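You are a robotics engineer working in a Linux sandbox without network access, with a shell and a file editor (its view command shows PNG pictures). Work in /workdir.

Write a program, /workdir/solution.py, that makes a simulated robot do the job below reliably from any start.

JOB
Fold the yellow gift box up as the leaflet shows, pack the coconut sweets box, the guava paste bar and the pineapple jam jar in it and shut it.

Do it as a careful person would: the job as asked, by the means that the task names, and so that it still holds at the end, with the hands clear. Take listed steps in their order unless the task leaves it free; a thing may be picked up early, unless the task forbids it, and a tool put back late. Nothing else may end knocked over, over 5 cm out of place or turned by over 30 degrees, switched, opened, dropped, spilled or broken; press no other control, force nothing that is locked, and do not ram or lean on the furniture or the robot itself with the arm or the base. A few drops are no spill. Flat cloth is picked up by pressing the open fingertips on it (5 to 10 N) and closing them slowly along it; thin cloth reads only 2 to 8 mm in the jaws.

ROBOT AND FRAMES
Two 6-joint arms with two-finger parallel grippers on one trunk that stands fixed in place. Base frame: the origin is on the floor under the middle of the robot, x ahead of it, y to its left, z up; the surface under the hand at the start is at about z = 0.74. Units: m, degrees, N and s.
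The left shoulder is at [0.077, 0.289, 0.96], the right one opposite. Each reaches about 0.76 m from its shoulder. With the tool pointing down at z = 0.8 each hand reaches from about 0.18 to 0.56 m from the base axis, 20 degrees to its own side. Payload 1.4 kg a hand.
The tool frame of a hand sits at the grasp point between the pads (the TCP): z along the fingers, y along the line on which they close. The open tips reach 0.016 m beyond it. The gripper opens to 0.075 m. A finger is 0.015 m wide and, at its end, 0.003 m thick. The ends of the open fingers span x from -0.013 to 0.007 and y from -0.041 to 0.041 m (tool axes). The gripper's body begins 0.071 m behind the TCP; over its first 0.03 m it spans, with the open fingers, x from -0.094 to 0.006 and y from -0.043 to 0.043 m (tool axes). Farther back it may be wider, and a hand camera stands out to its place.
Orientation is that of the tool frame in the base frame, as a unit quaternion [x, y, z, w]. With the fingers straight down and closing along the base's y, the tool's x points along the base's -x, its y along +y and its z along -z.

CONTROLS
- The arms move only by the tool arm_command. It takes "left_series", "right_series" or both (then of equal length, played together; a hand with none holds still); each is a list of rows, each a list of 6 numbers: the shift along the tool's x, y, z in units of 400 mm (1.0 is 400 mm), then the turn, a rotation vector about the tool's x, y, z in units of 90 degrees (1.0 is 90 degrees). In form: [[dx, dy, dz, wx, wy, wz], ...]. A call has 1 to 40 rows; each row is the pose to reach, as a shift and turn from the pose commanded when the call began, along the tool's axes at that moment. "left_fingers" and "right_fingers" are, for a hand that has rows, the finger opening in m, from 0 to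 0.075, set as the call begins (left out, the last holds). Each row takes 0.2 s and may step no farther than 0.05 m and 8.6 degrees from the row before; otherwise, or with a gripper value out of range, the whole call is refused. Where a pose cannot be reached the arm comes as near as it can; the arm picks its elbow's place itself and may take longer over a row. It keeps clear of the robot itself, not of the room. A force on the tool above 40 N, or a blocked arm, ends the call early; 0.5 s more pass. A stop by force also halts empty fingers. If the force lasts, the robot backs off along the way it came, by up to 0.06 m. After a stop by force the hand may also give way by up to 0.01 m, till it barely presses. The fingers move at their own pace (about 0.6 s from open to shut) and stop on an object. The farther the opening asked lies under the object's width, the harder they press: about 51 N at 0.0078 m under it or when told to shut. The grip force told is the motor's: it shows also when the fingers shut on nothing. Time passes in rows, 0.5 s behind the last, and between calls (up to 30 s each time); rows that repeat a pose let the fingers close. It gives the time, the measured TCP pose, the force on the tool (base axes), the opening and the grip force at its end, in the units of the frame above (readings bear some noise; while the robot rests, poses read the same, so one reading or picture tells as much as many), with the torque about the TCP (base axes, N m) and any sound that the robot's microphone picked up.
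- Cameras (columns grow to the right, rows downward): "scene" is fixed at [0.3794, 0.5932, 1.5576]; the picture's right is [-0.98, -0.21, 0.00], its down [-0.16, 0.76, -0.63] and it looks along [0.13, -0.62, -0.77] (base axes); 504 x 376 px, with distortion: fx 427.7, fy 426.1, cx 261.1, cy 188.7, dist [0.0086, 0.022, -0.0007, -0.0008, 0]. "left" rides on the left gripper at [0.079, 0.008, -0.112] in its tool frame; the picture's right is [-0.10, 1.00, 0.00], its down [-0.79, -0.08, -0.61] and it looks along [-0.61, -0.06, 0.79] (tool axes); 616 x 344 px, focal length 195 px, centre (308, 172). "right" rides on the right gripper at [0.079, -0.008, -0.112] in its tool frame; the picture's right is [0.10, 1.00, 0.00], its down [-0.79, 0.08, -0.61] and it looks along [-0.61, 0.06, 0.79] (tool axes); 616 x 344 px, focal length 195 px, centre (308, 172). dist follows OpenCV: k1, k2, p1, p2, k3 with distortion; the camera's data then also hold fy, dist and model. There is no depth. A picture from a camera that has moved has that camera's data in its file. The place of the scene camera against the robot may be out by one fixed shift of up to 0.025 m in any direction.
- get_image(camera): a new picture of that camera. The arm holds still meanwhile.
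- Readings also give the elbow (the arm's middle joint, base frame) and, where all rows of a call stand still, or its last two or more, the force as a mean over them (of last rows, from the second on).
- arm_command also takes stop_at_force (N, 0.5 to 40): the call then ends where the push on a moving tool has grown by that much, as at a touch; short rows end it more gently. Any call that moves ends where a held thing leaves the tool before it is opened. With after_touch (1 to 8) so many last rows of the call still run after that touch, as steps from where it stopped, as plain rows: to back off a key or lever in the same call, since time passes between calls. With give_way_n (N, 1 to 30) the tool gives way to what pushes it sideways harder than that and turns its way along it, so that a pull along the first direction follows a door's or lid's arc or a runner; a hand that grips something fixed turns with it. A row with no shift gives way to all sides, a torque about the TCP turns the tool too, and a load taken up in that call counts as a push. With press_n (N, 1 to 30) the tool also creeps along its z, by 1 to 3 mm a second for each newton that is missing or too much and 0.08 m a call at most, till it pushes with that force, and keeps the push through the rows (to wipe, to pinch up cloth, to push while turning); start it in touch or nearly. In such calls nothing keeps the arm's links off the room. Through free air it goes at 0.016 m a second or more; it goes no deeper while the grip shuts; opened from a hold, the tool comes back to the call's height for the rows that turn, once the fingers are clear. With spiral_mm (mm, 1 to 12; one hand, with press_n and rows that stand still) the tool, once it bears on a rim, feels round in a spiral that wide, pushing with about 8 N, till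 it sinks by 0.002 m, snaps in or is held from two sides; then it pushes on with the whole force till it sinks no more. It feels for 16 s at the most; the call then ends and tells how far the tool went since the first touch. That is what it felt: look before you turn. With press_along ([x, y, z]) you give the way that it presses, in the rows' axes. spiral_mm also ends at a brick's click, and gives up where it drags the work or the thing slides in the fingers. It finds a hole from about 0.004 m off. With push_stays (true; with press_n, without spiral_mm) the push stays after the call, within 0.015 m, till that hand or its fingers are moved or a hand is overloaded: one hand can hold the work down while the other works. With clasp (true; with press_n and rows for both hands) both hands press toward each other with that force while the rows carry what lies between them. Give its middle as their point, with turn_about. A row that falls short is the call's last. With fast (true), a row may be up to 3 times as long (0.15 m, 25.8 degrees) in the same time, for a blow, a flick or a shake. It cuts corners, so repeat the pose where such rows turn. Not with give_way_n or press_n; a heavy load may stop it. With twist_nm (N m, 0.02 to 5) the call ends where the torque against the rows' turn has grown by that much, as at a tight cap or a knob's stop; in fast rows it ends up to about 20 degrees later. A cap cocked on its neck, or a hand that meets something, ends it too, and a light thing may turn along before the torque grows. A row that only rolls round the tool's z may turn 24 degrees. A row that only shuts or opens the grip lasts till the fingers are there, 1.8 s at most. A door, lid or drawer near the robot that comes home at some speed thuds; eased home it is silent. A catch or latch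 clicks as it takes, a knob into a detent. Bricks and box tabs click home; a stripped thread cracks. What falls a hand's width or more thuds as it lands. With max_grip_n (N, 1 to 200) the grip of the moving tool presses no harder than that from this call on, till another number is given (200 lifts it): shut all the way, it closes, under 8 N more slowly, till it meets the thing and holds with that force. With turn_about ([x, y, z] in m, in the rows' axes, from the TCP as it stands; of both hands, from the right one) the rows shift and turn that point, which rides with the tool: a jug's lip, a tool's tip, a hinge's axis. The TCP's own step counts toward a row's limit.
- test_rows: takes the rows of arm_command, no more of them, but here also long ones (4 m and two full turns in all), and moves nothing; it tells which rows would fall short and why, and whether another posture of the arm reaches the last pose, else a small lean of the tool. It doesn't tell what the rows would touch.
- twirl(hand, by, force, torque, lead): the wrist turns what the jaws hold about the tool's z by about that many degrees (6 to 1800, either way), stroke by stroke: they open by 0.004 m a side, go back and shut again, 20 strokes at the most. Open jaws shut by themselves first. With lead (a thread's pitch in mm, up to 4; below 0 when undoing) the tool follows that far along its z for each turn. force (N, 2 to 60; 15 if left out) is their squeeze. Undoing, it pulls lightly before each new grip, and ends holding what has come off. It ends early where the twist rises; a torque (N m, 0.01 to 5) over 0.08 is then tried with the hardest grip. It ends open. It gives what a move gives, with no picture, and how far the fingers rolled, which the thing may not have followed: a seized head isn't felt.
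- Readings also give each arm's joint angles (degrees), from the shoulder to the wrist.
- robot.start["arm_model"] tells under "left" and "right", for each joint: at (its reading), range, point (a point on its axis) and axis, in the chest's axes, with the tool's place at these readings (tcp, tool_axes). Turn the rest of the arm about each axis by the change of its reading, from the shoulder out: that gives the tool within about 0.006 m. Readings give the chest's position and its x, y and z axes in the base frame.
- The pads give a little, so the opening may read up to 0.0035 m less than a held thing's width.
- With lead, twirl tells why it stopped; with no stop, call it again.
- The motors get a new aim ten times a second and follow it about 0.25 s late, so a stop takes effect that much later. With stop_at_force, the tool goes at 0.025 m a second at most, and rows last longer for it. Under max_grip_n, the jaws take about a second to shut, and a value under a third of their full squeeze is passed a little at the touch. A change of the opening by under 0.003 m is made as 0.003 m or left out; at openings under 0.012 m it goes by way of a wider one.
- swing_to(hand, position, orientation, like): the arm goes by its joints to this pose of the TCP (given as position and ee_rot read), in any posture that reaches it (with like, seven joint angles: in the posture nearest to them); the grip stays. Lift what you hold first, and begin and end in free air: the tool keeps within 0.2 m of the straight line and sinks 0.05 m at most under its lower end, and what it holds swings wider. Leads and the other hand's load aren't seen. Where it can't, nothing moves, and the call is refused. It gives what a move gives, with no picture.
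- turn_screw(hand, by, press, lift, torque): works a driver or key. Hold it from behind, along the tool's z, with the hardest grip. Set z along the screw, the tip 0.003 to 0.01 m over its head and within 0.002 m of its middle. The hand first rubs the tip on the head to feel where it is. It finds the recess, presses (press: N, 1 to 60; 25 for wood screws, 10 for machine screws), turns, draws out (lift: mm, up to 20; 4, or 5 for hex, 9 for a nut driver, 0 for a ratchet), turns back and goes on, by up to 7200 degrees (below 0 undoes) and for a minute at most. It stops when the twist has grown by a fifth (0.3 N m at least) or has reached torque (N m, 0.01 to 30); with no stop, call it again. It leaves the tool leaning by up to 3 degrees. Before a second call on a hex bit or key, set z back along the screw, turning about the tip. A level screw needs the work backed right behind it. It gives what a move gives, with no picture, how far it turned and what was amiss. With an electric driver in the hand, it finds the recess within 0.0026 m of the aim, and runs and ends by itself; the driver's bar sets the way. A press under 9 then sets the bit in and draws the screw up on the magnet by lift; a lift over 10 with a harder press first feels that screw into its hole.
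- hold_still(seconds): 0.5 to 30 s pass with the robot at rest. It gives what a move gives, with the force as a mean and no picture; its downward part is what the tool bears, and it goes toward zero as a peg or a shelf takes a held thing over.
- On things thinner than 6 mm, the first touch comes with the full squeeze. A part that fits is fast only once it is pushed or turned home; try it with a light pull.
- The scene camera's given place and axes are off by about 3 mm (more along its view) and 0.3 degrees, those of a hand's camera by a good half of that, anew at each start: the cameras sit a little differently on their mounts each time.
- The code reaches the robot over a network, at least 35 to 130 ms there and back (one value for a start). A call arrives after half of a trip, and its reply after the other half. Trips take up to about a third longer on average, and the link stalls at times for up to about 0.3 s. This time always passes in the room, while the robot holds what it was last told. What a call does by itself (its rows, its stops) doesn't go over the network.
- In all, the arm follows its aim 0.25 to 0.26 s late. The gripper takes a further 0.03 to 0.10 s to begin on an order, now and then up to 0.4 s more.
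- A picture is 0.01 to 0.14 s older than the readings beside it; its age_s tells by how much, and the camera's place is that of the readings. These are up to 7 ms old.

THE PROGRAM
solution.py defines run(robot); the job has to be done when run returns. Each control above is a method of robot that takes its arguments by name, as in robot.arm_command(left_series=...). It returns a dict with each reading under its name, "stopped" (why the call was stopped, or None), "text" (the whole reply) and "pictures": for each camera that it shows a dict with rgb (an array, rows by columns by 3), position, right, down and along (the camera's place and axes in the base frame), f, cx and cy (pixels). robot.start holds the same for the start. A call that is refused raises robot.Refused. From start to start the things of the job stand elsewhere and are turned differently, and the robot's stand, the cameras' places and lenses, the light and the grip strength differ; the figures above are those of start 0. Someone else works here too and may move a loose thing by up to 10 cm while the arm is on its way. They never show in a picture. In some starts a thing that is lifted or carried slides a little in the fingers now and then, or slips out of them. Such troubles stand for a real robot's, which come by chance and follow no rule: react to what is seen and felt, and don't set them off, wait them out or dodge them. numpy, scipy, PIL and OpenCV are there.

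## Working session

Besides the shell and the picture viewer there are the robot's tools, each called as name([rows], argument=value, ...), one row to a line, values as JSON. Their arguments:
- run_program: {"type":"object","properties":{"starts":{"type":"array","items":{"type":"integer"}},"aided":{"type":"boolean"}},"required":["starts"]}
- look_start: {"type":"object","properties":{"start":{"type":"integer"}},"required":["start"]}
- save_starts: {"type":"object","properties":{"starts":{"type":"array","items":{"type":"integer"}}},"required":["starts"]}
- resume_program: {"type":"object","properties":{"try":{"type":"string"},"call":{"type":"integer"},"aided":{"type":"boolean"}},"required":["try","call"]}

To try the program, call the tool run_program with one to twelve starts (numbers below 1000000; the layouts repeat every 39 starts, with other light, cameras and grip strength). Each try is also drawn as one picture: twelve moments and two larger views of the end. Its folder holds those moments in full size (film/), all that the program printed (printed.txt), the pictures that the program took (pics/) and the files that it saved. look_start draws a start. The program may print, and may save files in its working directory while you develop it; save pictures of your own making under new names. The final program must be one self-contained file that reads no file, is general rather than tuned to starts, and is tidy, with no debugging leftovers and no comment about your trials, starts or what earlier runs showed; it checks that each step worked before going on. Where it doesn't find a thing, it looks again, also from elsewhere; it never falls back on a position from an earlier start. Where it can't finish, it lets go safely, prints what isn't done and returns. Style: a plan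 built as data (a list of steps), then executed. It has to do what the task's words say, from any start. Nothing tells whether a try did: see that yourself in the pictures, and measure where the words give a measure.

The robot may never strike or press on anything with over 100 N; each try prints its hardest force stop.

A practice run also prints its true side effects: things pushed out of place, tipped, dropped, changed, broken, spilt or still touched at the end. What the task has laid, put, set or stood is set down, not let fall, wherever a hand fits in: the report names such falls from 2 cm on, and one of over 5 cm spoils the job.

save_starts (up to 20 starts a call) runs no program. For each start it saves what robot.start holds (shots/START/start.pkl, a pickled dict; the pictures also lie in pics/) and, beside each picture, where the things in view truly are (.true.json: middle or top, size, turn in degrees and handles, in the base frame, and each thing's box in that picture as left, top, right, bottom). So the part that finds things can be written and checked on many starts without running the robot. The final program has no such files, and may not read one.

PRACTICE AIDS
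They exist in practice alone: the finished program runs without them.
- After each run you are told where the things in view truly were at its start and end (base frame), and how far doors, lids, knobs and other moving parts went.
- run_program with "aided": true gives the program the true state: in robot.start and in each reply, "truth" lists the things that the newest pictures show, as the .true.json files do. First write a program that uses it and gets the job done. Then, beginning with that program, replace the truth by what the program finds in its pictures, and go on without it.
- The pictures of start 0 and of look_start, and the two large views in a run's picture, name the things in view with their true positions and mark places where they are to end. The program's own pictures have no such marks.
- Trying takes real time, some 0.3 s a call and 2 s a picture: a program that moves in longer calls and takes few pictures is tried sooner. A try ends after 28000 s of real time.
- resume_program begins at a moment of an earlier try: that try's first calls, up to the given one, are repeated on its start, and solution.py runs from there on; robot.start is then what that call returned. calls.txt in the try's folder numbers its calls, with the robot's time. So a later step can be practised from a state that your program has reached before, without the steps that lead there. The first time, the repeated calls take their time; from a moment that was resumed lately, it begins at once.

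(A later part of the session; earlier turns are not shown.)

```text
truly, at the end (base frame, m): yellow gift box left wall top middle [0.354, 0.192, 0.793], turned to 81.3 degrees (shut 90.0, open 0.0); yellow gift box left outer wall middle [0.352, 0.194, 0.767], turned to 89.5 degrees (shut 90.0, open 0.0); yellow gift box left inner wall middle [0.357, 0.189, 0.769], turned to 97.8 degrees (shut 90.0, open 0.0); sweets board middle [0.5, -0.216, 0.745], turned -90.0 degrees; yellow gift box lid middle [0.422, 0.125, 0.79], turned to 90.8 degrees (shut 90.0, open 0.0); yellow gift box back wall middle [0.461, 0.165, 0.767], turned to 91.4 degrees (shut 90.0, open 0.0); yellow gift box front wall middle [0.382, 0.084, 0.767], turned to 89.1 degrees (shut 90.0, open 0.0); yellow gift box right wall top middle [0.49, 0.058, 0.793], turned to 82.1 degrees (shut 90.0, open 0.0); yellow gift box right outer wall middle [0.492, 0.056, 0.767], turned to 89.5 degrees (shut 90.0, open 0.0); yellow gift box right inner wall middle [0.487, 0.061, 0.768], turned to 97.0 degrees (shut 90.0, open 0.0)
truly, parts that move: yellow gift box right front ear turns from 90 (shut) to 0 (open) degrees: -0 at the start, -0 to 156.9 on the way, 89.5 at the end; yellow gift box front wall turns from 90 (shut) to 0 (open) degrees: 0 at the start, 0 to 96.2 on the way, 89.1 at the end; yellow gift box right inner wall turns from 90 (shut) to 0 (open) degrees: 0 at the start, 0 to 109.6 on the way, 97 at the end; yellow gift box right wall top turns from 90 (shut) to 0 (open) degrees: 0 at the start, 0 to 99.1 on the way, 82.1 at the end; yellow gift box right outer wall turns from 90 (shut) to 0 (open) degrees: -0 at the start, -0.6 to 90.5 on the way, 89.5 at the end; yellow gift box left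 front ear turns from 90 (shut) to 0 (open) degrees: -0 at the start, -0 to 159.5 on the way, 89.5 at the end; yellow gift box right back ear turns from 90 (shut) to 0 (open) degrees: 0 at the start, -18.8 to 153.4 on the way, 89.5 at the end; yellow gift box left outer wall turns from 90 (shut) to 0 (open) degrees: -0 at the start, -0 to 90.6 on the way, 89.5 at the end
The box is folded, packed and shut.

start 286: the program ran to its end; ended at 949 s after 613 calls; force stops 0; side effects: none; picture: runs/113_start286/film.png
truly, at the start (base frame, m): yellow gift box middle [0.427, 0.156, 0.741], turned -65.0 degrees; coconut sweets box middle [0.594, -0.186, 0.765], turned -81.0 degrees; yellow gift box inside top [0.431, 0.158, 0.743], turned -65.0 degrees; guava paste bar middle [0.51, -0.194, 0.762], turned -81.0 degrees; pineapple jam jar middle [0.428, -0.202, 0.769], turned -84.0 degrees; yellow gift box front wall middle [0.353, 0.122, 0.741], turned to 0.0 degrees (shut 90.0, open 0.0); yellow gift box left front ear middle [0.304, 0.231, 0.741], turned to -0.0 degrees (shut 90.0, open 0.0); yellow gift box right front ear middle [0.404, 0.014, 0.741], turned to -0.0 degrees (shut 90.0, open 0.0); yellow gift box left outer wall middle [0.376, 0.269, 0.741], turned to -0.0 degrees (shut 90.0, open 0.0); yellow gift box right outer wall middle [0.479, 0.043, 0.741], turned to -0.0 degrees (shut 90.0, open 0.0); yellow gift box left wall top middle [0.364, 0.295, 0.741], turned to 0.0 degrees (shut 90.0, open 0.0); yellow gift box right wall top middle [0.491, 0.017, 0.741], turned to 0.0 degrees (shut 90.0, open 0.0); yellow gift box back wall middle [0.502, 0.19, 0.741], turned to -0.0 degrees (shut 90.0, open 0.0); yellow gift box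 left inner wall middle [0.352, 0.321, 0.741], turned to 0.0 degrees (shut 90.0, open 0.0); yellow gift box right inner wall middle [0.503, -0.009, 0.741], turned to 0.0 degrees (shut 90.0, open 0.0); yellow gift box left back ear middle [0.451, 0.298, 0.741], turned to 0.0 degrees (shut 90.0, open 0.0)
truly, at the end (base frame, m): yellow gift box left wall top middle [0.341, 0.195, 0.793], turned to 81.6 degrees (shut 90.0, open 0.0); yellow gift box left outer wall middle [0.338, 0.197, 0.767], turned to 89.5 degrees (shut 90.0, open 0.0); yellow gift box left inner wall middle [0.343, 0.192, 0.768], turned to 97.5 degrees (shut 90.0, open 0.0); sweets board middle [0.51, -0.194, 0.745], turned -84.0 degrees; yellow gift box lid middle [0.408, 0.127, 0.79], turned to 90.9 degrees (shut 90.0, open 0.0); yellow gift box back wall middle [0.447, 0.166, 0.767], turned to 91.4 degrees (shut 90.0, open 0.0); yellow gift box front wall middle [0.367, 0.087, 0.767], turned to 89.1 degrees (shut 90.0, open 0.0); yellow gift box right wall top middle [0.474, 0.059, 0.793], turned to 80.1 degrees (shut 90.0, open 0.0); yellow gift box right outer wall middle [0.477, 0.057, 0.767], turned to 89.5 degrees (shut 90.0, open 0.0); yellow gift box right inner wall middle [0.472, 0.062, 0.769], turned to 98.9 degrees (shut 90.0, open 0.0)
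truly, parts that move: yellow gift box front wall turns from 90 (shut) to 0 (open) degrees: 0 at the start, 0 to 94.6 on the way, 89.1 at the end; yellow gift box left front ear turns from 90 (shut) to 0 (open) degrees: -0 at the start, -0 to 160.9 on the way, 89.5 at the end; yellow gift box right front ear turns from 90 (shut) to 0 (open) degrees: -0 at the start, -0 to 149.1 on the way, 89.5 at the end; yellow gift box left outer wall turns from 90 (shut) to 0 (open) degrees: -0 at the start, -0 to 90.6 on the way, 89.5 at the end; yellow gift box right outer wall turns from 90 (shut) to 0 (open) degrees: -0 at the start, -0.6 to 90.5 on the way, 89.5 at the end; yellow gift box left wall top turns from 90 (shut) to 0 (open) degrees: 0 at the start, 0 to 98.6 on the way, 81.6 at the end; yellow gift box right wall top turns from 90 (shut) to 0 (open) degrees: 0 at the start, 0 to 99.1 on the way, 80.1 at the end; yellow gift box back wall turns from 90 (shut) to 0 (open) degrees: -0 at the start, -0.1 to 148.9 on the way, 91.4 at the end
The box is folded, packed and shut.

start 287: the program ran to its end; ended at 928 s after 618 calls; force stops 0; side effects: none; picture: runs/113_start287/film.png
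truly, at the start (base frame, m): yellow gift box middle [0.486, 0.063, 0.741], turned -61.0 degrees; coconut sweets box middle [0.615, -0.253, 0.765], turned -105.0 degrees; yellow gift box inside top [0.49, 0.065, 0.743], turned -61.0 degrees; guava paste bar middle [0.534, -0.227, 0.762], turned -105.0 degrees; pineapple jam jar middle [0.456, -0.202, 0.769], turned -108.0 degrees; yellow gift box left front ear middle [0.358, 0.129, 0.741], turned to -0.0 degrees (shut 90.0, open 0.0); yellow gift box front wall middle [0.415, 0.023, 0.741], turned to 0.0 degrees (shut 90.0, open 0.0); yellow gift box left outer wall middle [0.427, 0.171, 0.741], turned to -0.0 degrees (shut 90.0, open 0.0); yellow gift box left wall top middle [0.413, 0.197, 0.741], turned to 0.0 degrees (shut 90.0, open 0.0); yellow gift box left inner wall middle [0.399, 0.221, 0.741], turned to 0.0 degrees (shut 90.0, open 0.0); yellow gift box right front ear middle [0.473, -0.081, 0.741], turned to -0.0 degrees (shut 90.0, open 0.0); sweets board middle [0.534, -0.227, 0.745], turned -108.0 degrees; yellow gift box left back ear middle [0.5, 0.206, 0.741], turned to 0.0 degrees (shut 90.0, open 0.0); yellow gift box back wall middle [0.558, 0.102, 0.741], turned to -0.0 degrees (shut 90.0, open 0.0); yellow gift box right inner wall middle [0.574, -0.096, 0.741], turned to 0.0 degrees (shut 90.0, open 0.0); yellow gift box right wall top middle [0.56, -0.071, 0.741], turned to 0.0 degrees (shut 90.0, open 0.0)
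truly, at the end (base frame, m): yellow gift box left wall top middle [0.351, 0.19, 0.793], turned to 82.1 degrees (shut 90.0, open 0.0); yellow gift box left outer wall middle [0.349, 0.192, 0.767], turned to 89.5 degrees (shut 90.0, open 0.0); yellow gift box left inner wall middle [0.354, 0.187, 0.768], turned to 97.0 degrees (shut 90.0, open 0.0); yellow gift box left lid wing middle [0.357, 0.183, 0.772], turned to 90.6 degrees (shut 90.0, open 0.0); sweets board middle [0.534, -0.227, 0.745], turned -108.0 degrees; yellow gift box lid middle [0.418, 0.122, 0.79], turned to 90.8 degrees (shut 90.0, open 0.0); yellow gift box back wall middle [0.458, 0.161, 0.767], turned to 91.4 degrees (shut 90.0, open 0.0); yellow gift box tuck flap middle [0.379, 0.084, 0.766], turned to 88.7 degrees (shut 90.0, open 0.0); yellow gift box front wall middle [0.377, 0.082, 0.767], turned to 89.1 degrees (shut 90.0, open 0.0); yellow gift box right wall top middle [0.484, 0.054, 0.793], turned to 80.4 degrees (shut 90.0, open 0.0); yellow gift box right outer wall middle [0.487, 0.051, 0.767], turned to 89.5 degrees (shut 90.0, open 0.0); yellow gift box right inner wall middle [0.482, 0.056, 0.769], turned to 98.7 degrees (shut 90.0, open 0.0)
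truly, parts that move: yellow gift box left front ear turns from 90 (shut) to 0 (open) degrees: -0 at the start, -0 to 158.8 on the way, 89.5 at the end; yellow gift box front wall turns from 90 (shut) to 0 (open) degrees: 0 at the start, 0 to 95.5 on the way, 89.1 at the end; yellow gift box left outer wall turns from 90 (shut) to 0 (open) degrees: -0 at the start, -0 to 90.5 on the way, 89.5 at the end; yellow gift box left wall top turns from 90 (shut) to 0 (open) degrees: 0 at the start, 0 to 98.4 on the way, 82.1 at the end; yellow gift box left inner wall turns from 90 (shut) to 0 (open) degrees: 0 at the start, 0 to 109.1 on the way, 97 at the end; yellow gift box right front ear turns from 90 (shut) to 0 (open) degrees: -0 at the start, -0 to 157.7 on the way, 89.5 at the end; yellow gift box left back ear turns from 90 (shut) to 0 (open) degrees: 0 at the start, -29.8 to 149.9 on the way, 89.5 at the end; yellow gift box back wall turns from 90 (shut) to 0 (open) degrees: -0 at the start, -0.2 to 148.5 on the way, 91.4 at the end
The box is folded, packed and shut.

start 288: the program ran to its end; ended at 950 s after 629 calls; force stops 0; side effects: none; picture: runs/113_start288/film.png
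truly, at the start (base frame, m): yellow gift box middle [0.451, 0.163, 0.741], turned -60.0 degrees; coconut sweets box middle [0.578, -0.219, 0.765], turned -98.0 degrees; yellow gift box inside top [0.455, 0.165, 0.743], turned -60.0 degrees; guava paste bar middle [0.494, -0.202, 0.762], turned -98.0 degrees; pineapple jam jar middle [0.414, -0.186, 0.769], turned -101.0 degrees; yellow gift box right front ear middle [0.441, 0.02, 0.741], turned to -0.0 degrees (shut 90.0, open 0.0); yellow gift box front wall middle [0.38, 0.123, 0.741], turned to 0.0 degrees (shut 90.0, open 0.0); sweets board middle [0.494, -0.202, 0.745], turned -101.0 degrees; yellow gift box left front ear middle [0.322, 0.227, 0.741], turned to -0.0 degrees (shut 90.0, open 0.0); yellow gift box right inner wall middle [0.541, 0.006, 0.741], turned to 0.0 degrees (shut 90.0, open 0.0); yellow gift box right wall top middle [0.527, 0.031, 0.741], turned to 0.0 degrees (shut 90.0, open 0.0); yellow gift box right outer wall middle [0.513, 0.056, 0.741], turned to -0.0 degrees (shut 90.0, open 0.0); yellow gift box left outer wall middle [0.389, 0.271, 0.741], turned to -0.0 degrees (shut 90.0, open 0.0); yellow gift box left wall top middle [0.375, 0.296, 0.741], turned to 0.0 degrees (shut 90.0, open 0.0); yellow gift box left inner wall middle [0.361, 0.32, 0.741], turned to 0.0 degrees (shut 90.0, open 0.0); yellow gift box back wall middle [0.522, 0.204, 0.741], turned to -0.0 degrees (shut 90.0, open 0.0)
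truly, at the end (base frame, m): yellow gift box left wall top middle [0.358, 0.194, 0.793], turned to 79.7 degrees (shut 90.0, open 0.0); yellow gift box left outer wall middle [0.356, 0.196, 0.767], turned to 89.5 degrees (shut 90.0, open 0.0); yellow gift box left inner wall middle [0.361, 0.191, 0.769], turned to 99.4 degrees (shut 90.0, open 0.0); sweets board middle [0.494, -0.202, 0.745], turned -101.0 degrees; yellow gift box lid middle [0.424, 0.125, 0.79], turned to 91.0 degrees (shut 90.0, open 0.0); yellow gift box back wall middle [0.464, 0.163, 0.767], turned to 91.4 degrees (shut 90.0, open 0.0); yellow gift box front wall middle [0.382, 0.085, 0.767], turned to 89.1 degrees (shut 90.0, open 0.0); yellow gift box right wall top middle [0.489, 0.056, 0.793], turned to 80.4 degrees (shut 90.0, open 0.0); yellow gift box right outer wall middle [0.491, 0.053, 0.767], turned to 89.5 degrees (shut 90.0, open 0.0); yellow gift box right inner wall middle [0.487, 0.058, 0.769], turned to 98.7 degrees (shut 90.0, open 0.0)
truly, parts that move: yellow gift box right front ear turns from 90 (shut) to 0 (open) degrees: -0 at the start, -0 to 152.5 on the way, 89.5 at the end; yellow gift box front wall turns from 90 (shut) to 0 (open) degrees: 0 at the start, 0 to 94.9 on the way, 89.1 at the end; yellow gift box left front ear turns from 90 (shut) to 0 (open) degrees: -0 at the start, -0 to 158.8 on the way, 89.5 at the end; yellow gift box right inner wall turns from 90 (shut) to 0 (open) degrees: 0 at the start, 0 to 109.5 on the way, 98.7 at the end; yellow gift box right wall top turns from 90 (shut) to 0 (open) degrees: 0 at the start, 0 to 98.9 on the way, 80.4 at the end; yellow gift box right outer wall turns from 90 (shut) to 0 (open) degrees: -0 at the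 start, -1.1 to 90.5 on the way, 89.5 at the end; yellow gift box left outer wall turns from 90 (shut) to 0 (open) degrees: -0 at the start, -0 to 90.9 on the way, 89.5 at the end; yellow gift box left wall top turns from 90 (shut) to 0 (open) degrees: 0 at the start, 0 to 92.1 on the way, 79.7 at the end
The box is folded, packed and shut.
```

```bash
cd /workdir && cmp solution.py final_14b.py && echo same; ls runs | tail -15; wc -l new/*.py; cat nmk
```

```text
same
112_start274
112_start275
112_start276
113_start277
113_start278
113_start279
113_start280
113_start281
113_start282
113_start283
113_start284
113_start285
113_start286
113_start287
113_start288
  115 new/a_geom.py
   98 new/b_blank.py
  256 new/c_see.py
  216 new/d_arm.py
  268 new/e_job.py
  334 new/f_fold.py
  119 new/g_pack.py
   92 new/h_shut.py
   77 new/i_plan.py
   91 new/z_dev.py
 1666 total
#!/bin/bash
# ./nmk "last=3,run='070_start1',first=2" : dev build;  ./nmk final : tidy build
cd /workdir
if [ "$1" = final ]; then cat new/[a-y]_*.py > solution.py; else (cat new/*.py $2; echo "def run(robot): dev_run(robot,$1)") > solution.py; fi
python3 -m py_compile solution.py; date
python3 - "$1" <<'P'
import sys,re,pickle
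m=re.search(r"run='(\w+)',first=(\d+)",sys.argv[1])
if m: print('resume',m[1],pickle.load(open(f'/workdir/runs/{m[1]}/marks.pkl','rb'))[int(m[2])][0])
P
```

```bash
cd /workdir && cat new/e_job.py new/i_plan.py
```

```text
# ------------------------------------------------------------------ moving, looking and holding

CAMERAS = ("left", "right", "scene")
PARK = {"left": poke((300, 345, 935), 10, -20, 160), "right": poke((330, -230, 930), 15, 20, 200)}

# A pinch on a panel: where the jaws sit on it; their opening; the way in, from far to near, as (farther out, tilt,
# off, up); the least angle at which the panel is taken; the angle at which it is held; how hard the hand bears down.
Grip = namedtuple("Grip", "hand panel r along slant camera off opening way_in least angle press", defaults=(0, None, 0))
OVER_WALL = ((38, 0, 0, 28), (36, 0, 3, 0))
CLEAR_OF_LID = ((44, 0, 26, 44), *OVER_WALL)
OVER_TUCK = ((78, 25, -30, 0), (70, 18, 6, 0), (33, 8, 4, 0))
FRONT = {h: Grip(h, "front", 25, -58 * s, -30 * s, -s, 0, 38, CLEAR_OF_LID, 70, 88, 3) for h, s in SIGN.items()}
TURNING = Grip("left", "front", 24, 25, 0, 1, 0, 38, OVER_WALL, 64)
SIDE = Grip("left", "left outer", 33, 12, 45, 1, -3.5, 30, CLEAR_OF_LID, press=7)
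LID = {h: Grip(h, "lid", 100, 48 * s, 20 * s, s, 0, 66, OVER_TUCK, press=8) for h, s in SIGN.items()}


class Job:
    """What is known of the box, and the means that all steps share."""

    def __init__(self, robot):
        self.rig = Rig(robot)
        self.box, self.edge = place(450, 100, 0), None
        self.angle = dict.fromkeys(PANELS, 0.0)
        self.loose = set()
        self.grip, self.slack, self.rest = None, np.eye(4), 0.0

    def crease(self, name):
        return self.box @ crease_frame(name, self.angle)

    def move(self, hand, path, opening=None, push=None, **options):
        path = path if isinstance(path, list) else [path]
        openings, pushes = (None if value is None else {hand: value} for value in (opening, push))
        self.rig.move({hand: path}, openings, pushes, **options)

    def check_course(self, hand, most, complaint):
        """Make sure that a hand is at its goal, to within so many millimetres."""
        if self.rig.arm[hand].lag() > most:
            raise Trouble(complaint)

    def stay(self, hand, **options):
        """Change a hand's opening or push where it is."""
        self.move(hand, self.rig.arm[hand].goal, **options)

    def travel(self, hand, goal, opening=None):
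        """Go quickly through free air."""
        self.move(hand, self.rig.arm[hand].route(goal), opening, NO_PUSH, step=40, turn=8, hold=3)

    def park(self, hand):
        if gap(self.rig.arm[hand].goal, PARK[hand])[0] > 1:
            self.travel(hand, PARK[hand])

    def look(self, *changed):
        """Find the box and its loose creases in new pictures. Changed creases may stand at any angle."""
        self.loose.update(changed)
        views = [self.rig.view(camera) for camera in CAMERAS]
        loose = {name: 12 if name in changed else 5 for name in sorted(self.loose - {self.grip and self.grip.panel})}
        fits = []
        for far in (0, 130):
            box, angle = search_box(views, self.box, self.angle, far, 45) if far else self.box, dict(self.angle)
            if changed:
                box = fit_box(views, box, angle, loose)[0]
            for name in changed:
                angle = scan_crease(views, box, angle, name)
            fits.append(fit_box(views, box, angle, loose))
            box, angle, agree, in_sight = max(fits, key=lambda fit: fit[2])
            if agree > max(60, 0.8 * in_sight):
                break
        if agree < max(60, 0.42 * in_sight):
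            raise Trouble("the box can't be made out")
        self.box, self.angle = box, angle
        if self.grip:
            self.slack = inv(self.gripping(self.grip)) @ self.rig.arm[self.grip.hand].goal

    def approach(self, hand, hover, opening):
        """Go to a pose that depends on the box and look from there, until the box is where it was expected."""
        for _ in range(3):
            goal = hover()
            self.travel(hand, goal, opening)
            self.look()
            if gap(goal, hover())[0] < 20:
                return
        raise Trouble("the box doesn't stay in its place")

    def gripping(self, grip, box=None, angle=None, out=0, tilt=0, off=0, up=0):
        """Pose of the hand in a grip, or on its way into it."""
        angle = self.angle[grip.panel] if angle is None else angle
        crease = (self.box if box is None else box) @ crease_frame(grip.panel, self.angle)
        on_panel = jaws(angle, grip.r + out, grip.along, grip.slant, grip.camera, grip.off + off, angle + tilt)
        return shift(z=up) @ crease @ on_panel

    def holding(self, box=None, angle=None):
        """Pose of the holding hand, for the box at a place and the held panel at an angle."""
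        return self.gripping(self.grip, box, angle) @ self.slack

    def shut_on_card(self, hand, force=40):
        self.stay(hand, opening=0, hold=4, max_grip_n=force)
        if self.rig.arm[hand].width > 10:
            self.rig.wait(1.5)
        self.check_card(hand)

    def check_card(self, hand):
        if not 1 < self.rig.arm[hand].width < 14:
            raise Trouble(f"the {hand} hand has no card between its fingers")

    def pinch(self, grip):
        """Take a panel between the fingers."""
        def taken():
            return self.angle[grip.panel] + np.clip(grip.least - self.angle[grip.panel], 0, 0.65 * grip.opening - 10)

        self.approach(grip.hand, lambda: self.gripping(grip, None, taken(), *grip.way_in[0]), grip.opening)
        self.rest, self.angle[grip.panel] = self.angle[grip.panel], taken()
        self.move(grip.hand, [self.gripping(grip, None, None, *offsets) for offsets in grip.way_in[1:]])
        self.move(grip.hand, self.gripping(grip), step=12)
        self.grip, self.slack = grip, np.eye(4)
        self.shut_on_card(grip.hand)

    def bend(self, angle, press=1):
        """Turn the held panel about its crease."""
        angles = np.linspace(self.angle[self.grip.panel], angle, 5)[1:]
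        self.move(self.grip.hand, [self.holding(angle=a) for a in angles], push=(0, 0, -press))
        self.angle[self.grip.panel] = angle

    def carry(self, goal):
        """Slide the held box to a place."""
        for _ in range(3):
            if np.all(np.less(gap(self.box, goal), (12, 5))):
                return
            self.park(OTHER[self.grip.hand])
            path = [self.holding(between(self.box, goal, s)) for s in (0.25, 0.5, 0.75, 1)]
            self.move(self.grip.hand, path, push=NO_PUSH)
            self.check_card(self.grip.hand)
            self.box = goal
            self.look()
        raise Trouble("the box doesn't follow the hand")

    def release(self):
        """Let the held panel spring back, open the hand and take it off."""
        grip = self.grip
        if grip:
            sprung = grip.panel in self.loose
            self.bend(min(self.angle[grip.panel], self.rest + 12 if sprung else 180), 0)
            self.stay(grip.hand, opening=grip.opening, hold=2)
            self.grip = None
            self.move(grip.hand, [self.gripping(grip, None, None, *offsets) for offsets in grip.way_in[::-1]], step=15)
            if sprung:
                self.angle[grip.panel] = self.rest

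    def clear(self):
        """Park both hands, the holding one last."""
        if self.grip:
            self.park(OTHER[self.grip.hand])
            self.release()
        for hand in HANDS:
            self.park(hand)

    def hold(self, grip, goal):
        """Hold the box by a grip at a place."""
        if self.grip is not grip:
            self.clear()
            self.pinch(grip)
        if grip.angle and grip.panel in self.loose:
            self.bend(grip.angle)
        self.carry(goal)
        self.stay(grip.hand, push=(0, 0, -grip.press))

    def withdraw(self):
        """Let go of whatever is held, back both hands off the work and park them."""
        for hand in sorted(HANDS, key=lambda h: bool(self.grip and self.grip.hand == h)):
            arm = self.rig.arm[hand]
            with suppress(Trouble):
                if self.grip and self.grip.hand == hand:
                    self.release()
                elif gap(arm.goal, PARK[hand])[0] > 1:
                    arm.goal = arm.pose()
                    self.stay(hand, opening=max(arm.width + 12, 25) if arm.width > 1 else 0, push=NO_PUSH, hold=3)
                    self.move(hand, shift(z=35) @ arm.goal @ shift(z=-45), step=15)
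            with suppress(Trouble):
                self.park(hand)
        self.grip = None


# ------------------------------------------------------------------ measuring the arms

# Places from which each hand looks at the blank: the fingertips' x, y and z, and their lean, heading and camera side.
SURVEY = {"left": ((330, 230, 920, 30, -40, 70), (350, 150, 880, 60, 40, 120), (550, 60, 870, 25, 30, -110),
                   (430, 140, 920, 60, -20, -100), (460, 110, 910, 50, -100, 180), (330, 260, 890, 65, -80, -80)),
          "right": ((380, -20, 890, 65, -30, -170), (360, -70, 900, 60, -40, -50), (480, 100, 920, 25, 50, -30),
                    (400, 70, 870, 70, 30, 160), (410, -130, 890, 60, 80, -70), (440, 80, 930, 50, 110, 150))}
Sight = namedtuple("Sight", "arm q heading view")


def locate_camera(view, blank):
    """The pose of a picture's camera against the flat blank, or None."""
    expected = view.given
    for start in (expected, blank @ inv(search_box([view], blank, {}, 90, 15)) @ expected):
        view.given = start
        _, _, agree, in_sight = fit_box([view], blank, {}, reaches=(30, 24, 16, 16, 10, 6, 4, 3, 3), doubt=(0.01, 0.01))
        if agree > max(60, 0.85 * in_sight):
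            return inv(blank) @ view.T
    return None


def fit_arms(job, sights, seen, blank):
    """Set the arms' errors and the blank's place from the cameras' poses against it. Gives the misfit."""
    def misses(x):
        job.rig.arm["left"].errors, job.rig.arm["right"].errors = x[3:].reshape(2, -1) * ERROR_SPREAD
        job.box = place(*(planar(blank) + x[:3] * (12, 12, 0.5)))
        offsets = [arm.mount @ inv(arm.camera(q, heading)) @ job.box @ camera @ inv(arm.mount)
                   for (arm, q, heading, _), camera in zip(sights, seen) if camera is not None]
        return np.r_[np.ravel([np.r_[D[:3, 3] / 0.001, rotvec(D) / 0.003] for D in offsets]), x]

    return np.std(misses(least_squares(misses, np.zeros(3 + 2 * len(ERROR_SPREAD)), x_scale="jac", ftol=1e-4).x))


def find_blank(views, near):
    """The blank's place in the clearest view that shows it, and that view."""
    for view in sorted(views, key=lambda view: -np.sum(view.card)):
        blank, _, agree, in_sight = fit_box([view], search_box([view], near, {}, 180, 60), {})
        if agree > max(60, 0.85 * in_sight):
            return blank, view
    raise Trouble("the blank is nowhere to be seen")


def find_table_edge(views):
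    """How far ahead (mm) the table begins: the straight step in colour on which most views agree."""
    xs, steps = np.arange(260, 350), []
    points = np.stack(np.meshgrid(xs / 1000, np.arange(-0.4, 0.5, 0.004), [TABLE]), -1)[:, :, 0]
    for view in views:
        shades, seen = view.shades_at(points)
        shades = shades[np.all(seen & sample(view.bare, view.project(points)[0], 0), 1), :, :3]
        if len(shades) >= 10:
            steps.append(norm(np.median(shades[:, 4:] - shades[:, :-4], 0), axis=1))
    if not steps:
        raise Trouble("the table's edge is hidden")
    return xs[np.argmax(np.sum(np.sqrt(steps), 0)) + 2]


def measure_arms(job):
    """Look at the flat blank from many sides, to learn the errors of the joints and the cameras' places."""
    rig, sights, overviews = job.rig, [], []
    for arm in rig.arm.values():
        arm.errors = np.zeros(len(ERROR_SPREAD))
    rig.move({hand: rig.arm[hand].route(PARK[hand]) for hand in HANDS}, step=40, turn=8, hold=3)
    for hand, arm in rig.arm.items():
        for station in SURVEY[hand]:
            job.travel(hand, poke(station[:3], *station[3:]), 75)
            sights.append(Sight(arm, arm.q, arm.heading, rig.view(hand, (20, 4))))
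            overviews.append(rig.view("scene", (15, 0.3)))
        job.park(hand)
    blank, overview = find_blank(overviews, job.box)
    job.box, seen = blank, [None] * len(sights)
    for _ in range(3):
        for i, (arm, q, heading, view) in enumerate(sights):
            view.given = arm.camera(q, heading)
            seen[i] = locate_camera(view, job.box) if seen[i] is None else seen[i]
        misfit = fit_arms(job, sights, seen, blank)
    for arm in rig.arm.values():
        arm.goal = arm.pose()
    scene = locate_camera(overview, job.box)
    if misfit > 2.5 or sum(camera is None for camera in seen) > 2 or scene is None:
        raise Trouble("the views of the blank disagree")
    rig.scene = job.box @ scene
    for arm, q, heading, view in sights:
        view.T = arm.camera(q, heading)
    job.edge = find_table_edge([overview] + [sight.view for sight in sights])


# ------------------------------------------------------------------ the plan

# A step's action runs with the box at a place; grip brings it there and, if held is set, holds it meanwhile.
# The step is done once its creases stand at least at the given angles.
Step = namedtuple("Step", "text action arguments grip place held creases tries", defaults=((), None, None, True, {}, 3))
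HELD_LEFT = dict(grip=FRONT["left"], place=place(435, 212, 5))
HELD_RIGHT = dict(grip=FRONT["right"], place=place(450, 155, 5))
SQUARE = place(400, 30, 0)
PACKING = dict(place=place(410, 110, 32), held=False, tries=6)

PLAN = [
    Step("measure the arms", measure_arms),
    Step("start the front wall's crease", start_front, creases={"front": 28}),
    Step("raise the front wall", raise_front, creases={"front": 40}),
    Step("raise the back wall", raise_back, (), TURNING, place(378, 255, -90), creases={"back": 83}),
    Step("turn the box toward the robot", Job.release, (), TURNING, place(445, 195, -5)),
    Step("fold the right back ear in", fold_flap, ("right back ear",), **HELD_LEFT, creases={"right back ear": 55}),
    Step("fold the right front ear in", fold_flap, ("right front ear",), **HELD_LEFT, creases={"right front ear": 55}),
    Step("fold the left back ear in", fold_flap, ("left back ear",), **HELD_RIGHT, creases={"left back ear": 55}),
    Step("fold the left front ear in", fold_flap, ("left front ear",), **HELD_RIGHT, creases={"left front ear": 55}),
    Step("raise the left wall", raise_side, ("left",), **HELD_RIGHT, creases={"left outer": 25}),
    Step("lock the left wall", lock_side, ("left",), **HELD_RIGHT),
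    Step("raise the right wall", raise_side, ("right",), **HELD_LEFT, creases={"right outer": 25}),
    Step("lock the right wall", lock_side, ("right",), **HELD_LEFT),
    Step("pack the coconut sweets box", pack, (COCONUT,), FRONT["left"], **PACKING),
    Step("pack the guava paste bar", pack, (GUAVA,), SIDE, **PACKING),
    Step("pack the pineapple jam jar", pack, (JAR,), SIDE, **PACKING),
    Step("turn the box back", Job.release, (), SIDE, SQUARE),
    Step("fold the right wing in", fold_flap, ("right wing",), LID["left"], SQUARE, creases={"right wing": 78}),
    Step("fold the left wing in", fold_flap, ("left wing",), LID["right"], SQUARE, creases={"left wing": 78}),
    Step("fold the tuck flap", fold_tuck, (), SIDE, place(430, 120, -10), creases={"tuck": 38}),
    Step("shut the lid", shut_lid, (), SIDE, place(415, 125, 45), False, {"lid": 78, "tuck": 38}),
    Step("press the lid home", press_lid, creases={"lid": 84}),
]


def prepare(job, step):
    """Bring the box to a step's place, and hold it there or take the hands off."""
    if step.grip and (step.held or np.any(np.greater(gap(job.box, step.place), (25, 8)))):
        job.hold(step.grip, step.place)
    if not step.held:
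        job.clear()


def check(job, step):
    """Make sure that the step's creases, as last seen, have turned far enough."""
    for name, least in step.creases.items():
        if job.angle[name] < least:
            raise Trouble(f"the {name} crease stands at only {job.angle[name]:.0f} degrees")


def attempt(job, step):
    """Try a step once, and tell whether it is done. After a trouble, let go and see how far it has come."""
    try:
        prepare(job, step)
        step.action(job, *step.arguments)
        check(job, step)
        return True
    except Trouble as trouble:
        print(f"{step.text}: {trouble}")
    job.withdraw()
    if step.creases:
        with suppress(Trouble):
            job.look(*step.creases)
            check(job, step)
            return True
    return False


def run(robot):
    job = Job(robot)
    for k, step in enumerate(PLAN):
        if not any(attempt(job, step) for _ in range(step.tries)):
            print("Not done:", "; ".join(step.text for step in PLAN[k:]))
            return
    job.withdraw()
    print("The box is folded, packed and shut.")
```

```bash
cd /workdir && cat new/f_fold.py
```

```text
# ------------------------------------------------------------------ folding the tray

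def edge_grip(job):
    """The grip that suits the blank's turn for lifting its front wall at the table's edge."""
    yaw = planar(job.box)[2]
    if yaw > 1:
        return Grip("left", "front", 22, 45, np.interp(yaw, (0, 39), (-22, -3)), -1, 0, 56, OVER_WALL, 63)
    return Grip("right", "front", 22, 45, np.interp(yaw, (-25, 0), (20, 30)), 1, 0, 56, OVER_WALL, 63)


def drag_to_edge(job):
    """Draw the blank under two fingertips until its front wall stands out over the table's edge."""
    def at(height):
        spot = 1000 * apply(job.box, (0.045, 0, 0))
        heading = np.degrees(np.arctan2(spot[1] - 300, spot[0] - 60))
        return poke(spot + (0, 0, height), 24, heading, heading + 180)

    def miss():
        x, y, yaw = planar(job.box)
        turned = max(yaw, -18)
        ahead = job.edge - 19 + np.dot(cs((yaw + turned) / 2), (97.5, -45))
        return np.array([ahead - x, np.clip(y, 105, 150) - y, turned - yaw])

    gain = 1.2
    for _ in range(7):
        if np.all(np.abs(miss()) < (7, 25, 14)):
            return
        job.approach("left", lambda: at(60), 74)
        before, stroke = planar(job.box), miss() * min(gain, 130 / norm(miss()))
        path = [place(*(before + stroke * s)) @ inv(job.box) @ at(3) for s in (0.5, 1)]
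        job.move("left", at(18), hold=2)
        job.move("left", at(3), step=6)
        job.stay("left", push=np.r_[unit(stroke[:2]), -6])
        job.move("left", path, push=np.r_[2.5 * unit(stroke[:2]), -6], step=15)
        job.move("left", [path[-1], shift(z=57) @ path[-1]], push=NO_PUSH, hold=3)
        job.box = place(*(before + 0.7 * stroke))
        job.look()
        gain = np.clip(norm(stroke[:2]) / (norm((planar(job.box) - before)[:2]) + 1), 1, 1.45)
    raise Trouble("the blank doesn't follow the fingers")


def start_front(job):
    """Squeeze the front wall from its free edge against the base, and roll the hand so that the wall rises."""
    drag_to_edge(job)
    grip = edge_grip(job)
    hand, arm = grip.hand, job.rig.arm[grip.hand]

    def at(r, height, roll, opening):
        tilt = 66 + min(job.angle["front"], 10) + roll
        inner_tip = -grip.camera * opening / 2
        return job.crease("front") @ jaws(0, r, grip.along, grip.slant, grip.camera, -height, tilt, inner_tip)

    job.park(OTHER[hand])
    job.approach(hand, lambda: at(-7, 65, 8, 75), 75)
    job.move(hand, at(-7, 18, 0, 75), hold=3)
    job.move(hand, at(-7, 2, 0, 75), step=6)
    job.stay(hand, push=(0, 0, -13), hold=2)
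    job.stay(hand, opening=0, hold=8, max_grip_n=8)
    job.loose.add("front")
    for r, roll in ((-7, 15), (-6, 30), (-4, 48), (-3, 66)):
        if 25 < arm.width < 66:
            job.move(hand, at(r, 2, roll, arm.width), turn=3, hold=0)
    job.rig.wait(4)
    job.stay(hand, opening=75, hold=3)
    job.move(hand, at(-3, 30, 50, 75), push=NO_PUSH, hold=0)
    job.move(hand, job.gripping(grip, None, grip.least, *grip.way_in[0]), hold=3)
    job.look("front")


def raise_front(job):
    """Pinch the front wall and bend it well past upright."""
    job.pinch(edge_grip(job))
    job.bend(100, 2)
    job.rig.wait(8)
    job.rest = 52
    job.bend(72)
    job.look()
    job.carry(place(420, 170, -15))
    job.release()
    job.look("front")


def raise_back(job):
    """Pin the base with one hand and push the back wall over with the other, so far that it springs back upright."""
    def finger(at, lean=55):
        return job.crease("back") @ poke(at, lean, 180, -90)

    def pin(height):
        return job.box @ poke((-20, 0, height), 40, 0, -90)

    def push_over(angle, lean, force, slope):
        push = job.crease("back")[:3, :3] @ way(slope) * force
        job.move("right", finger(polar(63, angle, 0, 3), lean), push=push, step=8, hold=0)

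    job.approach("right", lambda: finger((230, 0, 70)), 0)
    start = job.angle["back"]
    if start < 8:
        job.move("left", shift(z=42) @ job.holding(angle=job.rest - 22))
        job.move("right", finger((220, 0, 14)), hold=2)
        job.move("right", finger((190, 0, 6)), step=12)
        job.move("left", job.holding(angle=job.rest - 4), step=10)
        job.angle["front"] = job.rest - 4
    job.release()
    job.move("left", pin(85), opening=0)
    job.move("left", pin(25), hold=2)
    job.move("left", pin(3), step=8)
    job.stay("left", push=(0, 0, -12))
    if start < 52:
        lifting = {15: finger(polar(200, 15) + (-16, 0, -19)), 30: finger(polar(200, 30) + (-16, 0, -19)),
                   45: finger(polar(175, 45)), **{a: finger(polar(171, a), 62) for a in (60, 75, 90, 105, 118)}}
        under = [finger((225, 0, 20))] if start >= 8 else []
        job.move("right", under + [T for a, T in lifting.items() if a > start - 8], step=20)
        job.rig.wait(5)
        job.move("right", [finger(polar(173, a), 62) for a in (100, 85, 70, 50)], step=20, hold=0)
        job.angle["back"] = 58
    job.move("right", finger(polar(150, 35), 66), step=20, hold=3)
    job.look("back")
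    job.move("right", finger(polar(63, 54, 0, 10), 66), step=20)
    for angle, force, slope in ((75, 2, 165), (95, 2.4, 185), (115, 2.8, 205), (132, 3.2, 222), (140, 4.5, 244)):
        push_over(angle, np.clip(180 - angle, 50, 66), force, slope)
    over_front = [job.box @ poke((-120, 0, 72), 33, 0, -90), job.box @ poke((-175, 0, 75), 18, 0, -90)]
    job.move("left", [pin(3), pin(3) @ shift(z=-65), *over_front], push=NO_PUSH, step=15)
    job.check_course("right", 14, "the blank has slid from under the fingers")
    for angle, force, slope in ((146, 8, 250), (151, 13.5, 252)):
        push_over(angle, 48, force, slope)
    job.rig.wait(20)
    push_over(140, 50, 3, 244)
    job.move("right", [finger(polar(63, a, 0, 8), 60) for a in (125, 105, 75)], push=NO_PUSH)
    job.move("right", [finger((75, 0, 80), 60), finger((130, 0, 130), 45)])
    job.angle.update({"back": 88, "left back ear": -12, "right back ear": -12})
    job.loose.add("lid")
    job.look("back")


# How a flap is swept: the fingertips' place along its crease; their distance from it early, midway and late; their
# push; and, for some angles of the flap, the hand's lean, heading and camera side.
SWEEPS = {"front ear": (-78.5, (36, 36, 36), 0, {30: (44, 95, 100), 130: (42, 105, 100)}),
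          "back ear": (78.5, (36, 36, 36), 0, {10: (57, 76, 157), 45: (56, 47, 148), 85: (53, 55, 92)}),
          "wing": (169.5, (30, 26, 35), 3.4, {30: (60, 85, 100), 130: (62, 55, 70)})}


def sweep_flap(job, name):
    """Sweep an ear or a wing round with the fingertips, and tell whether they came all the way."""
    side, kind = name.split(" ", 1)
    s = SIGN[side]
    u, radii, force, stances = SWEEPS[kind]

    def at(angle, r=None, off=4, up=0):
        r = r or np.interp(angle, (45, 95, 150), radii)
        point = 1000 * apply(crease_frame(name, job.angle), polar(r, angle, -s * u, off) / 1000) + (0, 0, up)
        lean, heading, camera = (np.interp(angle, list(stances), values) for values in zip(*stances.values()))
        return job.box @ poke(point, lean, -s * heading, s * camera)

    start = min(job.angle[name], 0)
    job.approach(side, lambda: at(start, 88, 15, 30 if force else 70), 0)
    job.move(side, at(start, 75, 28, 10), hold=0)
    job.move(side, [at(start, radii[0] + 4, 28), at(start, radii[0] + 2, 10)], step=12)
    for angles in np.array_split(np.linspace(start + 10, 158, 12), 3):
        push = job.crease(name)[:3, :3] @ way(angles[-1] + 90) * force * (0.45 + angles[-1] / 280)
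        job.move(side, [at(a) for a in angles], step=12, push=push, hold=0)
    job.rig.wait(5)
    lag = job.rig.arm[side].lag()
    away = [at(78, off=25), at(78, off=55, up=30 if force else 50)]
    job.move(side, [at(a) for a in (138, 118, 98, 78)] + away, step=15, push=NO_PUSH)
    if kind == "wing":
        job.move(side, [at(70, 75, 55, 30), job.box @ poke((-60, s * 90, 130), 25, 0, 180)], hold=3)
    job.angle[name] = 88
    job.look(name)
    return lag < 14


def fold_flap(job, name):
    """Bend an ear or a wing so far that it springs back to square."""
    if not any(sweep_flap(job, name) for _ in range(3)):
        raise Trouble(f"the {name} doesn't follow the fingers")
    job.loose.discard(name)


def at_side(job, side, point, lean, opening=0):
    """Hand pose at a side wall: the inner fingertip at a point (outward of the crease, and up), leaning outward."""
    s = SIGN[side]
    R = rot("x", -s * lean) @ rot("y", -24)
    return job.box @ aim((-15, s * (98.2 + point[0]), point[1]), R @ (0, 0, -1), R @ (-1, 0, 0), -s * opening / 2)


def on_inner_wall(outer, rolled, r, off=1.5):
    """Point on the inner half of a side wall, as the outer half rises and the inner one rolls over."""
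    turns = np.array([cs(outer), cs(outer + rolled / 2), cs(outer + rolled), cs(outer + rolled - 90)])
    return (0, CARD / 2) + np.array([51.1, 6.9, r, off]) @ turns


def raise_side(job, side):
    """Tilt the box so that the fingertips get under a side wall, and push that wall upright."""
    s, holder = SIGN[side], OTHER[side]
    far_edge = job.box @ shift(y=-200 * s)
    tilted = shift(z=6) @ far_edge @ pose(R=rot("x", 7 * s)) @ inv(far_edge) @ job.box
    job.approach(side, lambda: at_side(job, side, (135, 70), 45), 0)
    job.move(holder, job.holding(tilted, job.rest - 10 if "front" in job.loose else None), push=NO_PUSH)
    job.move(side, at_side(job, side, (125, 12), 45), hold=2)
    job.move(side, at_side(job, side, (92, 6), 45), step=12)
    job.move(holder, job.holding(), step=10, push=(0, 0, -3))
    rising = [108 * np.array(cs(a)) - (15, 18) for a in (20, 35)]
    rising += [on_inner_wall(a, 12, 26, 3.5) for a in (45, 60, 75, 90)]
    leaving = [on_inner_wall(a, 5, 26, off) for a, off in ((70, 4), (50, 6), (40, 25))]
    job.move(side, [at_side(job, side, point, 45) for point in rising], step=15)
    job.move(side, [at_side(job, side, point, 45) for point in leaving], step=20)
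    job.angle[side + " outer"] = 45
    job.look(side + " outer")


def square_back(job, side):
    """Nudge the back wall by the lid's wing, until its ear lies low and the wing still lets the side wall pass."""
    s = SIGN[side]

    def at(u, v=108):
        return job.box @ poke((u, s * v, 110), 50, -s * np.interp(u, (64, 105), (80, 65)), s * 130)

    def room():
        return 1000 * apply(panel_poses(job.angle)["lid"], (0.157, 0, CARD / 1000))[0] - 51

    def nudge(start, end):
        job.move(side, [at(30, 205), at(start, 175), at(start)], opening=0)
        job.move(side, at(end), step=12)
        job.move(side, [at(start), at(start, 190), at(20, 215)], step=15, hold=3)
        job.angle["back"] = max(job.angle["back"], 86)
        job.look()

    for u in (64, 57, 50, 43):
        if room() > 9:
            nudge(room() + 84, u)
    if room() < 2:
        nudge(22, 57)


def toward_box(job, side, across, down):
    return job.box[:3, :3] @ (0, -SIGN[side] * across, -down)


def shut_like_book(job, side, across, *stages):
    """Close the hand with one fingertip on the inner half of a side wall and the other low on its outer half.

    A stage tells how far the wall is rolled, where the two fingertips lie on it, and the downward push."""
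    job.angle.update(side_wall(side, 90, LOCKED))
    for rolled, r, low, down in stages:
        tip = on_inner_wall(90, rolled, r)
        span = np.array([2.5, low]) - tip
        lean = min(45, np.degrees(np.arctan2(-span[1], span[0])))
        job.move(side, at_side(job, side, tip, lean, norm(span)), norm(span), toward_box(job, side, across, down),
                 step=8, max_grip_n=25)


def roll_straight(job, side):
    """Push a straight side wall upright and roll its inner half over the ears, spreading the fingers meanwhile."""
    outer = min(job.angle[side + " outer"], 48)
    job.approach(side, lambda: at_side(job, side, on_inner_wall(outer, 0, 45, 30), 45), 0)
    meeting = [on_inner_wall(outer, 8, 25, 10), on_inner_wall(max(outer, 60), 8, 25, 3.5)]
    job.move(side, [at_side(job, side, point, 45) for point in meeting], step=15)
    for outer, rolled, opening, force in ((75, 10, 12, 1.5), (90, 15, 24, 2), (90, 40, 36, 2.5), (90, 65, 46, 3)):
        job.move(side, at_side(job, side, on_inner_wall(outer, rolled, 24, 2), 45, opening), opening,
                 toward_box(job, side, *force * np.array(cs(outer + rolled - 90))), step=12, hold=0)
        job.check_course(side, 17, "the side wall is caught on its way")
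    shut_like_book(job, side, 0,
                   (90, 24, 22, 4), (110, 25, 20, 5), (125, 27, 18, 5), (140, 29, 16, 6), (155, 32, 14, 6))


def roll_curled(job, side):
    """Straddle a side wall that is curled already, push it upright with the outer fingertip and roll it over."""
    def at(outer, opening=75, r=38, off=2):
        return at_side(job, side, np.array([r, off, opening]) @ [cs(outer), cs(outer - 90), cs(135)], 45, opening)

    job.approach(side, lambda: at(45, r=125, off=13), 0)
    job.move(side, at(45, off=13), 75, step=12)
    for outer, opening in ((55, 75), (68, 75), (82, 70), (90, 56), (90, 44)):
        job.move(side, at(outer, opening), opening, toward_box(job, side, 3, 0), step=8, hold=0)
    shut_like_book(job, side, 2, (105, 26, 33, 1), (125, 27, 30, 3), (140, 29, 24, 5), (155, 32, 16, 6))


def sink_tabs(job, side):
    """Squeeze the rolled wall flat and slide the fingers down it in a light grip, so that its tabs find the slots."""
    def at(height):
        return at_side(job, side, (-3.5, height), 0)

    def slide(*forces):
        for force in forces:
            if not job.rig.clicks:
                job.move(side, at(4), push=(0, 0, -13), hold=2, max_grip_n=force)
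        job.move(side, at(7), push=NO_PUSH, hold=2)

    for _ in range(3):
        with suppress(Trouble):
            job.move(side, at(5), push=(0, 0, -6), step=3, turn=3)
        job.stay(side, opening=0, hold=2, max_grip_n=15)
        job.move(side, at(11), push=NO_PUSH, hold=4, max_grip_n=60)
        slide(12, 7)
        if not job.rig.clicks:
            job.move(side, at(14), 18, hold=2)
            job.stay(side, opening=0, hold=5, max_grip_n=10)
            if job.rig.arm[side].width < 11.5:
                slide(10)
        if job.rig.clicks:
            break
    job.stay(side, opening=28, hold=2)
    job.move(side, [at(40), at_side(job, side, (-3.5, 72), 22)], step=15)


def stays_rolled(job, side):
    """Look whether a rolled wall keeps standing without the hand."""
    job.travel(side, at_side(job, side, (-10, 102), 45), 0)
    job.look(side + " outer")
    return job.angle[side + " outer"] > 72


def lock_side(job, side):
    """Roll a side wall over and, if need be, press on its top until the tabs click into their slots."""
    curled = job.angle[side + " inner"] > 0
    if not (curled and stays_rolled(job, side)):
        job.rig.clicks = 0
        square_back(job, side)
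        (roll_curled if curled else roll_straight)(job, side)
        sink_tabs(job, side)
    for force in (7, 11, None):
        if not stays_rolled(job, side):
            raise Trouble("the wall sprang back")
        if job.rig.clicks:
            break
        if force is None:
            raise Trouble("the tabs did not click")
        job.move(side, at_side(job, side, (-15, 58), 45))
        job.move(side, at_side(job, side, (-15, 45), 45), push=toward_box(job, side, -1.5, force), step=4, hold=4)
    job.angle.update(side_wall(side, 90, LOCKED))
    job.angle.update({"front": 89, "back": 89, side + " front ear": 90, side + " back ear": 90})
    job.loose -= {"front", "back", side + " outer"}
```

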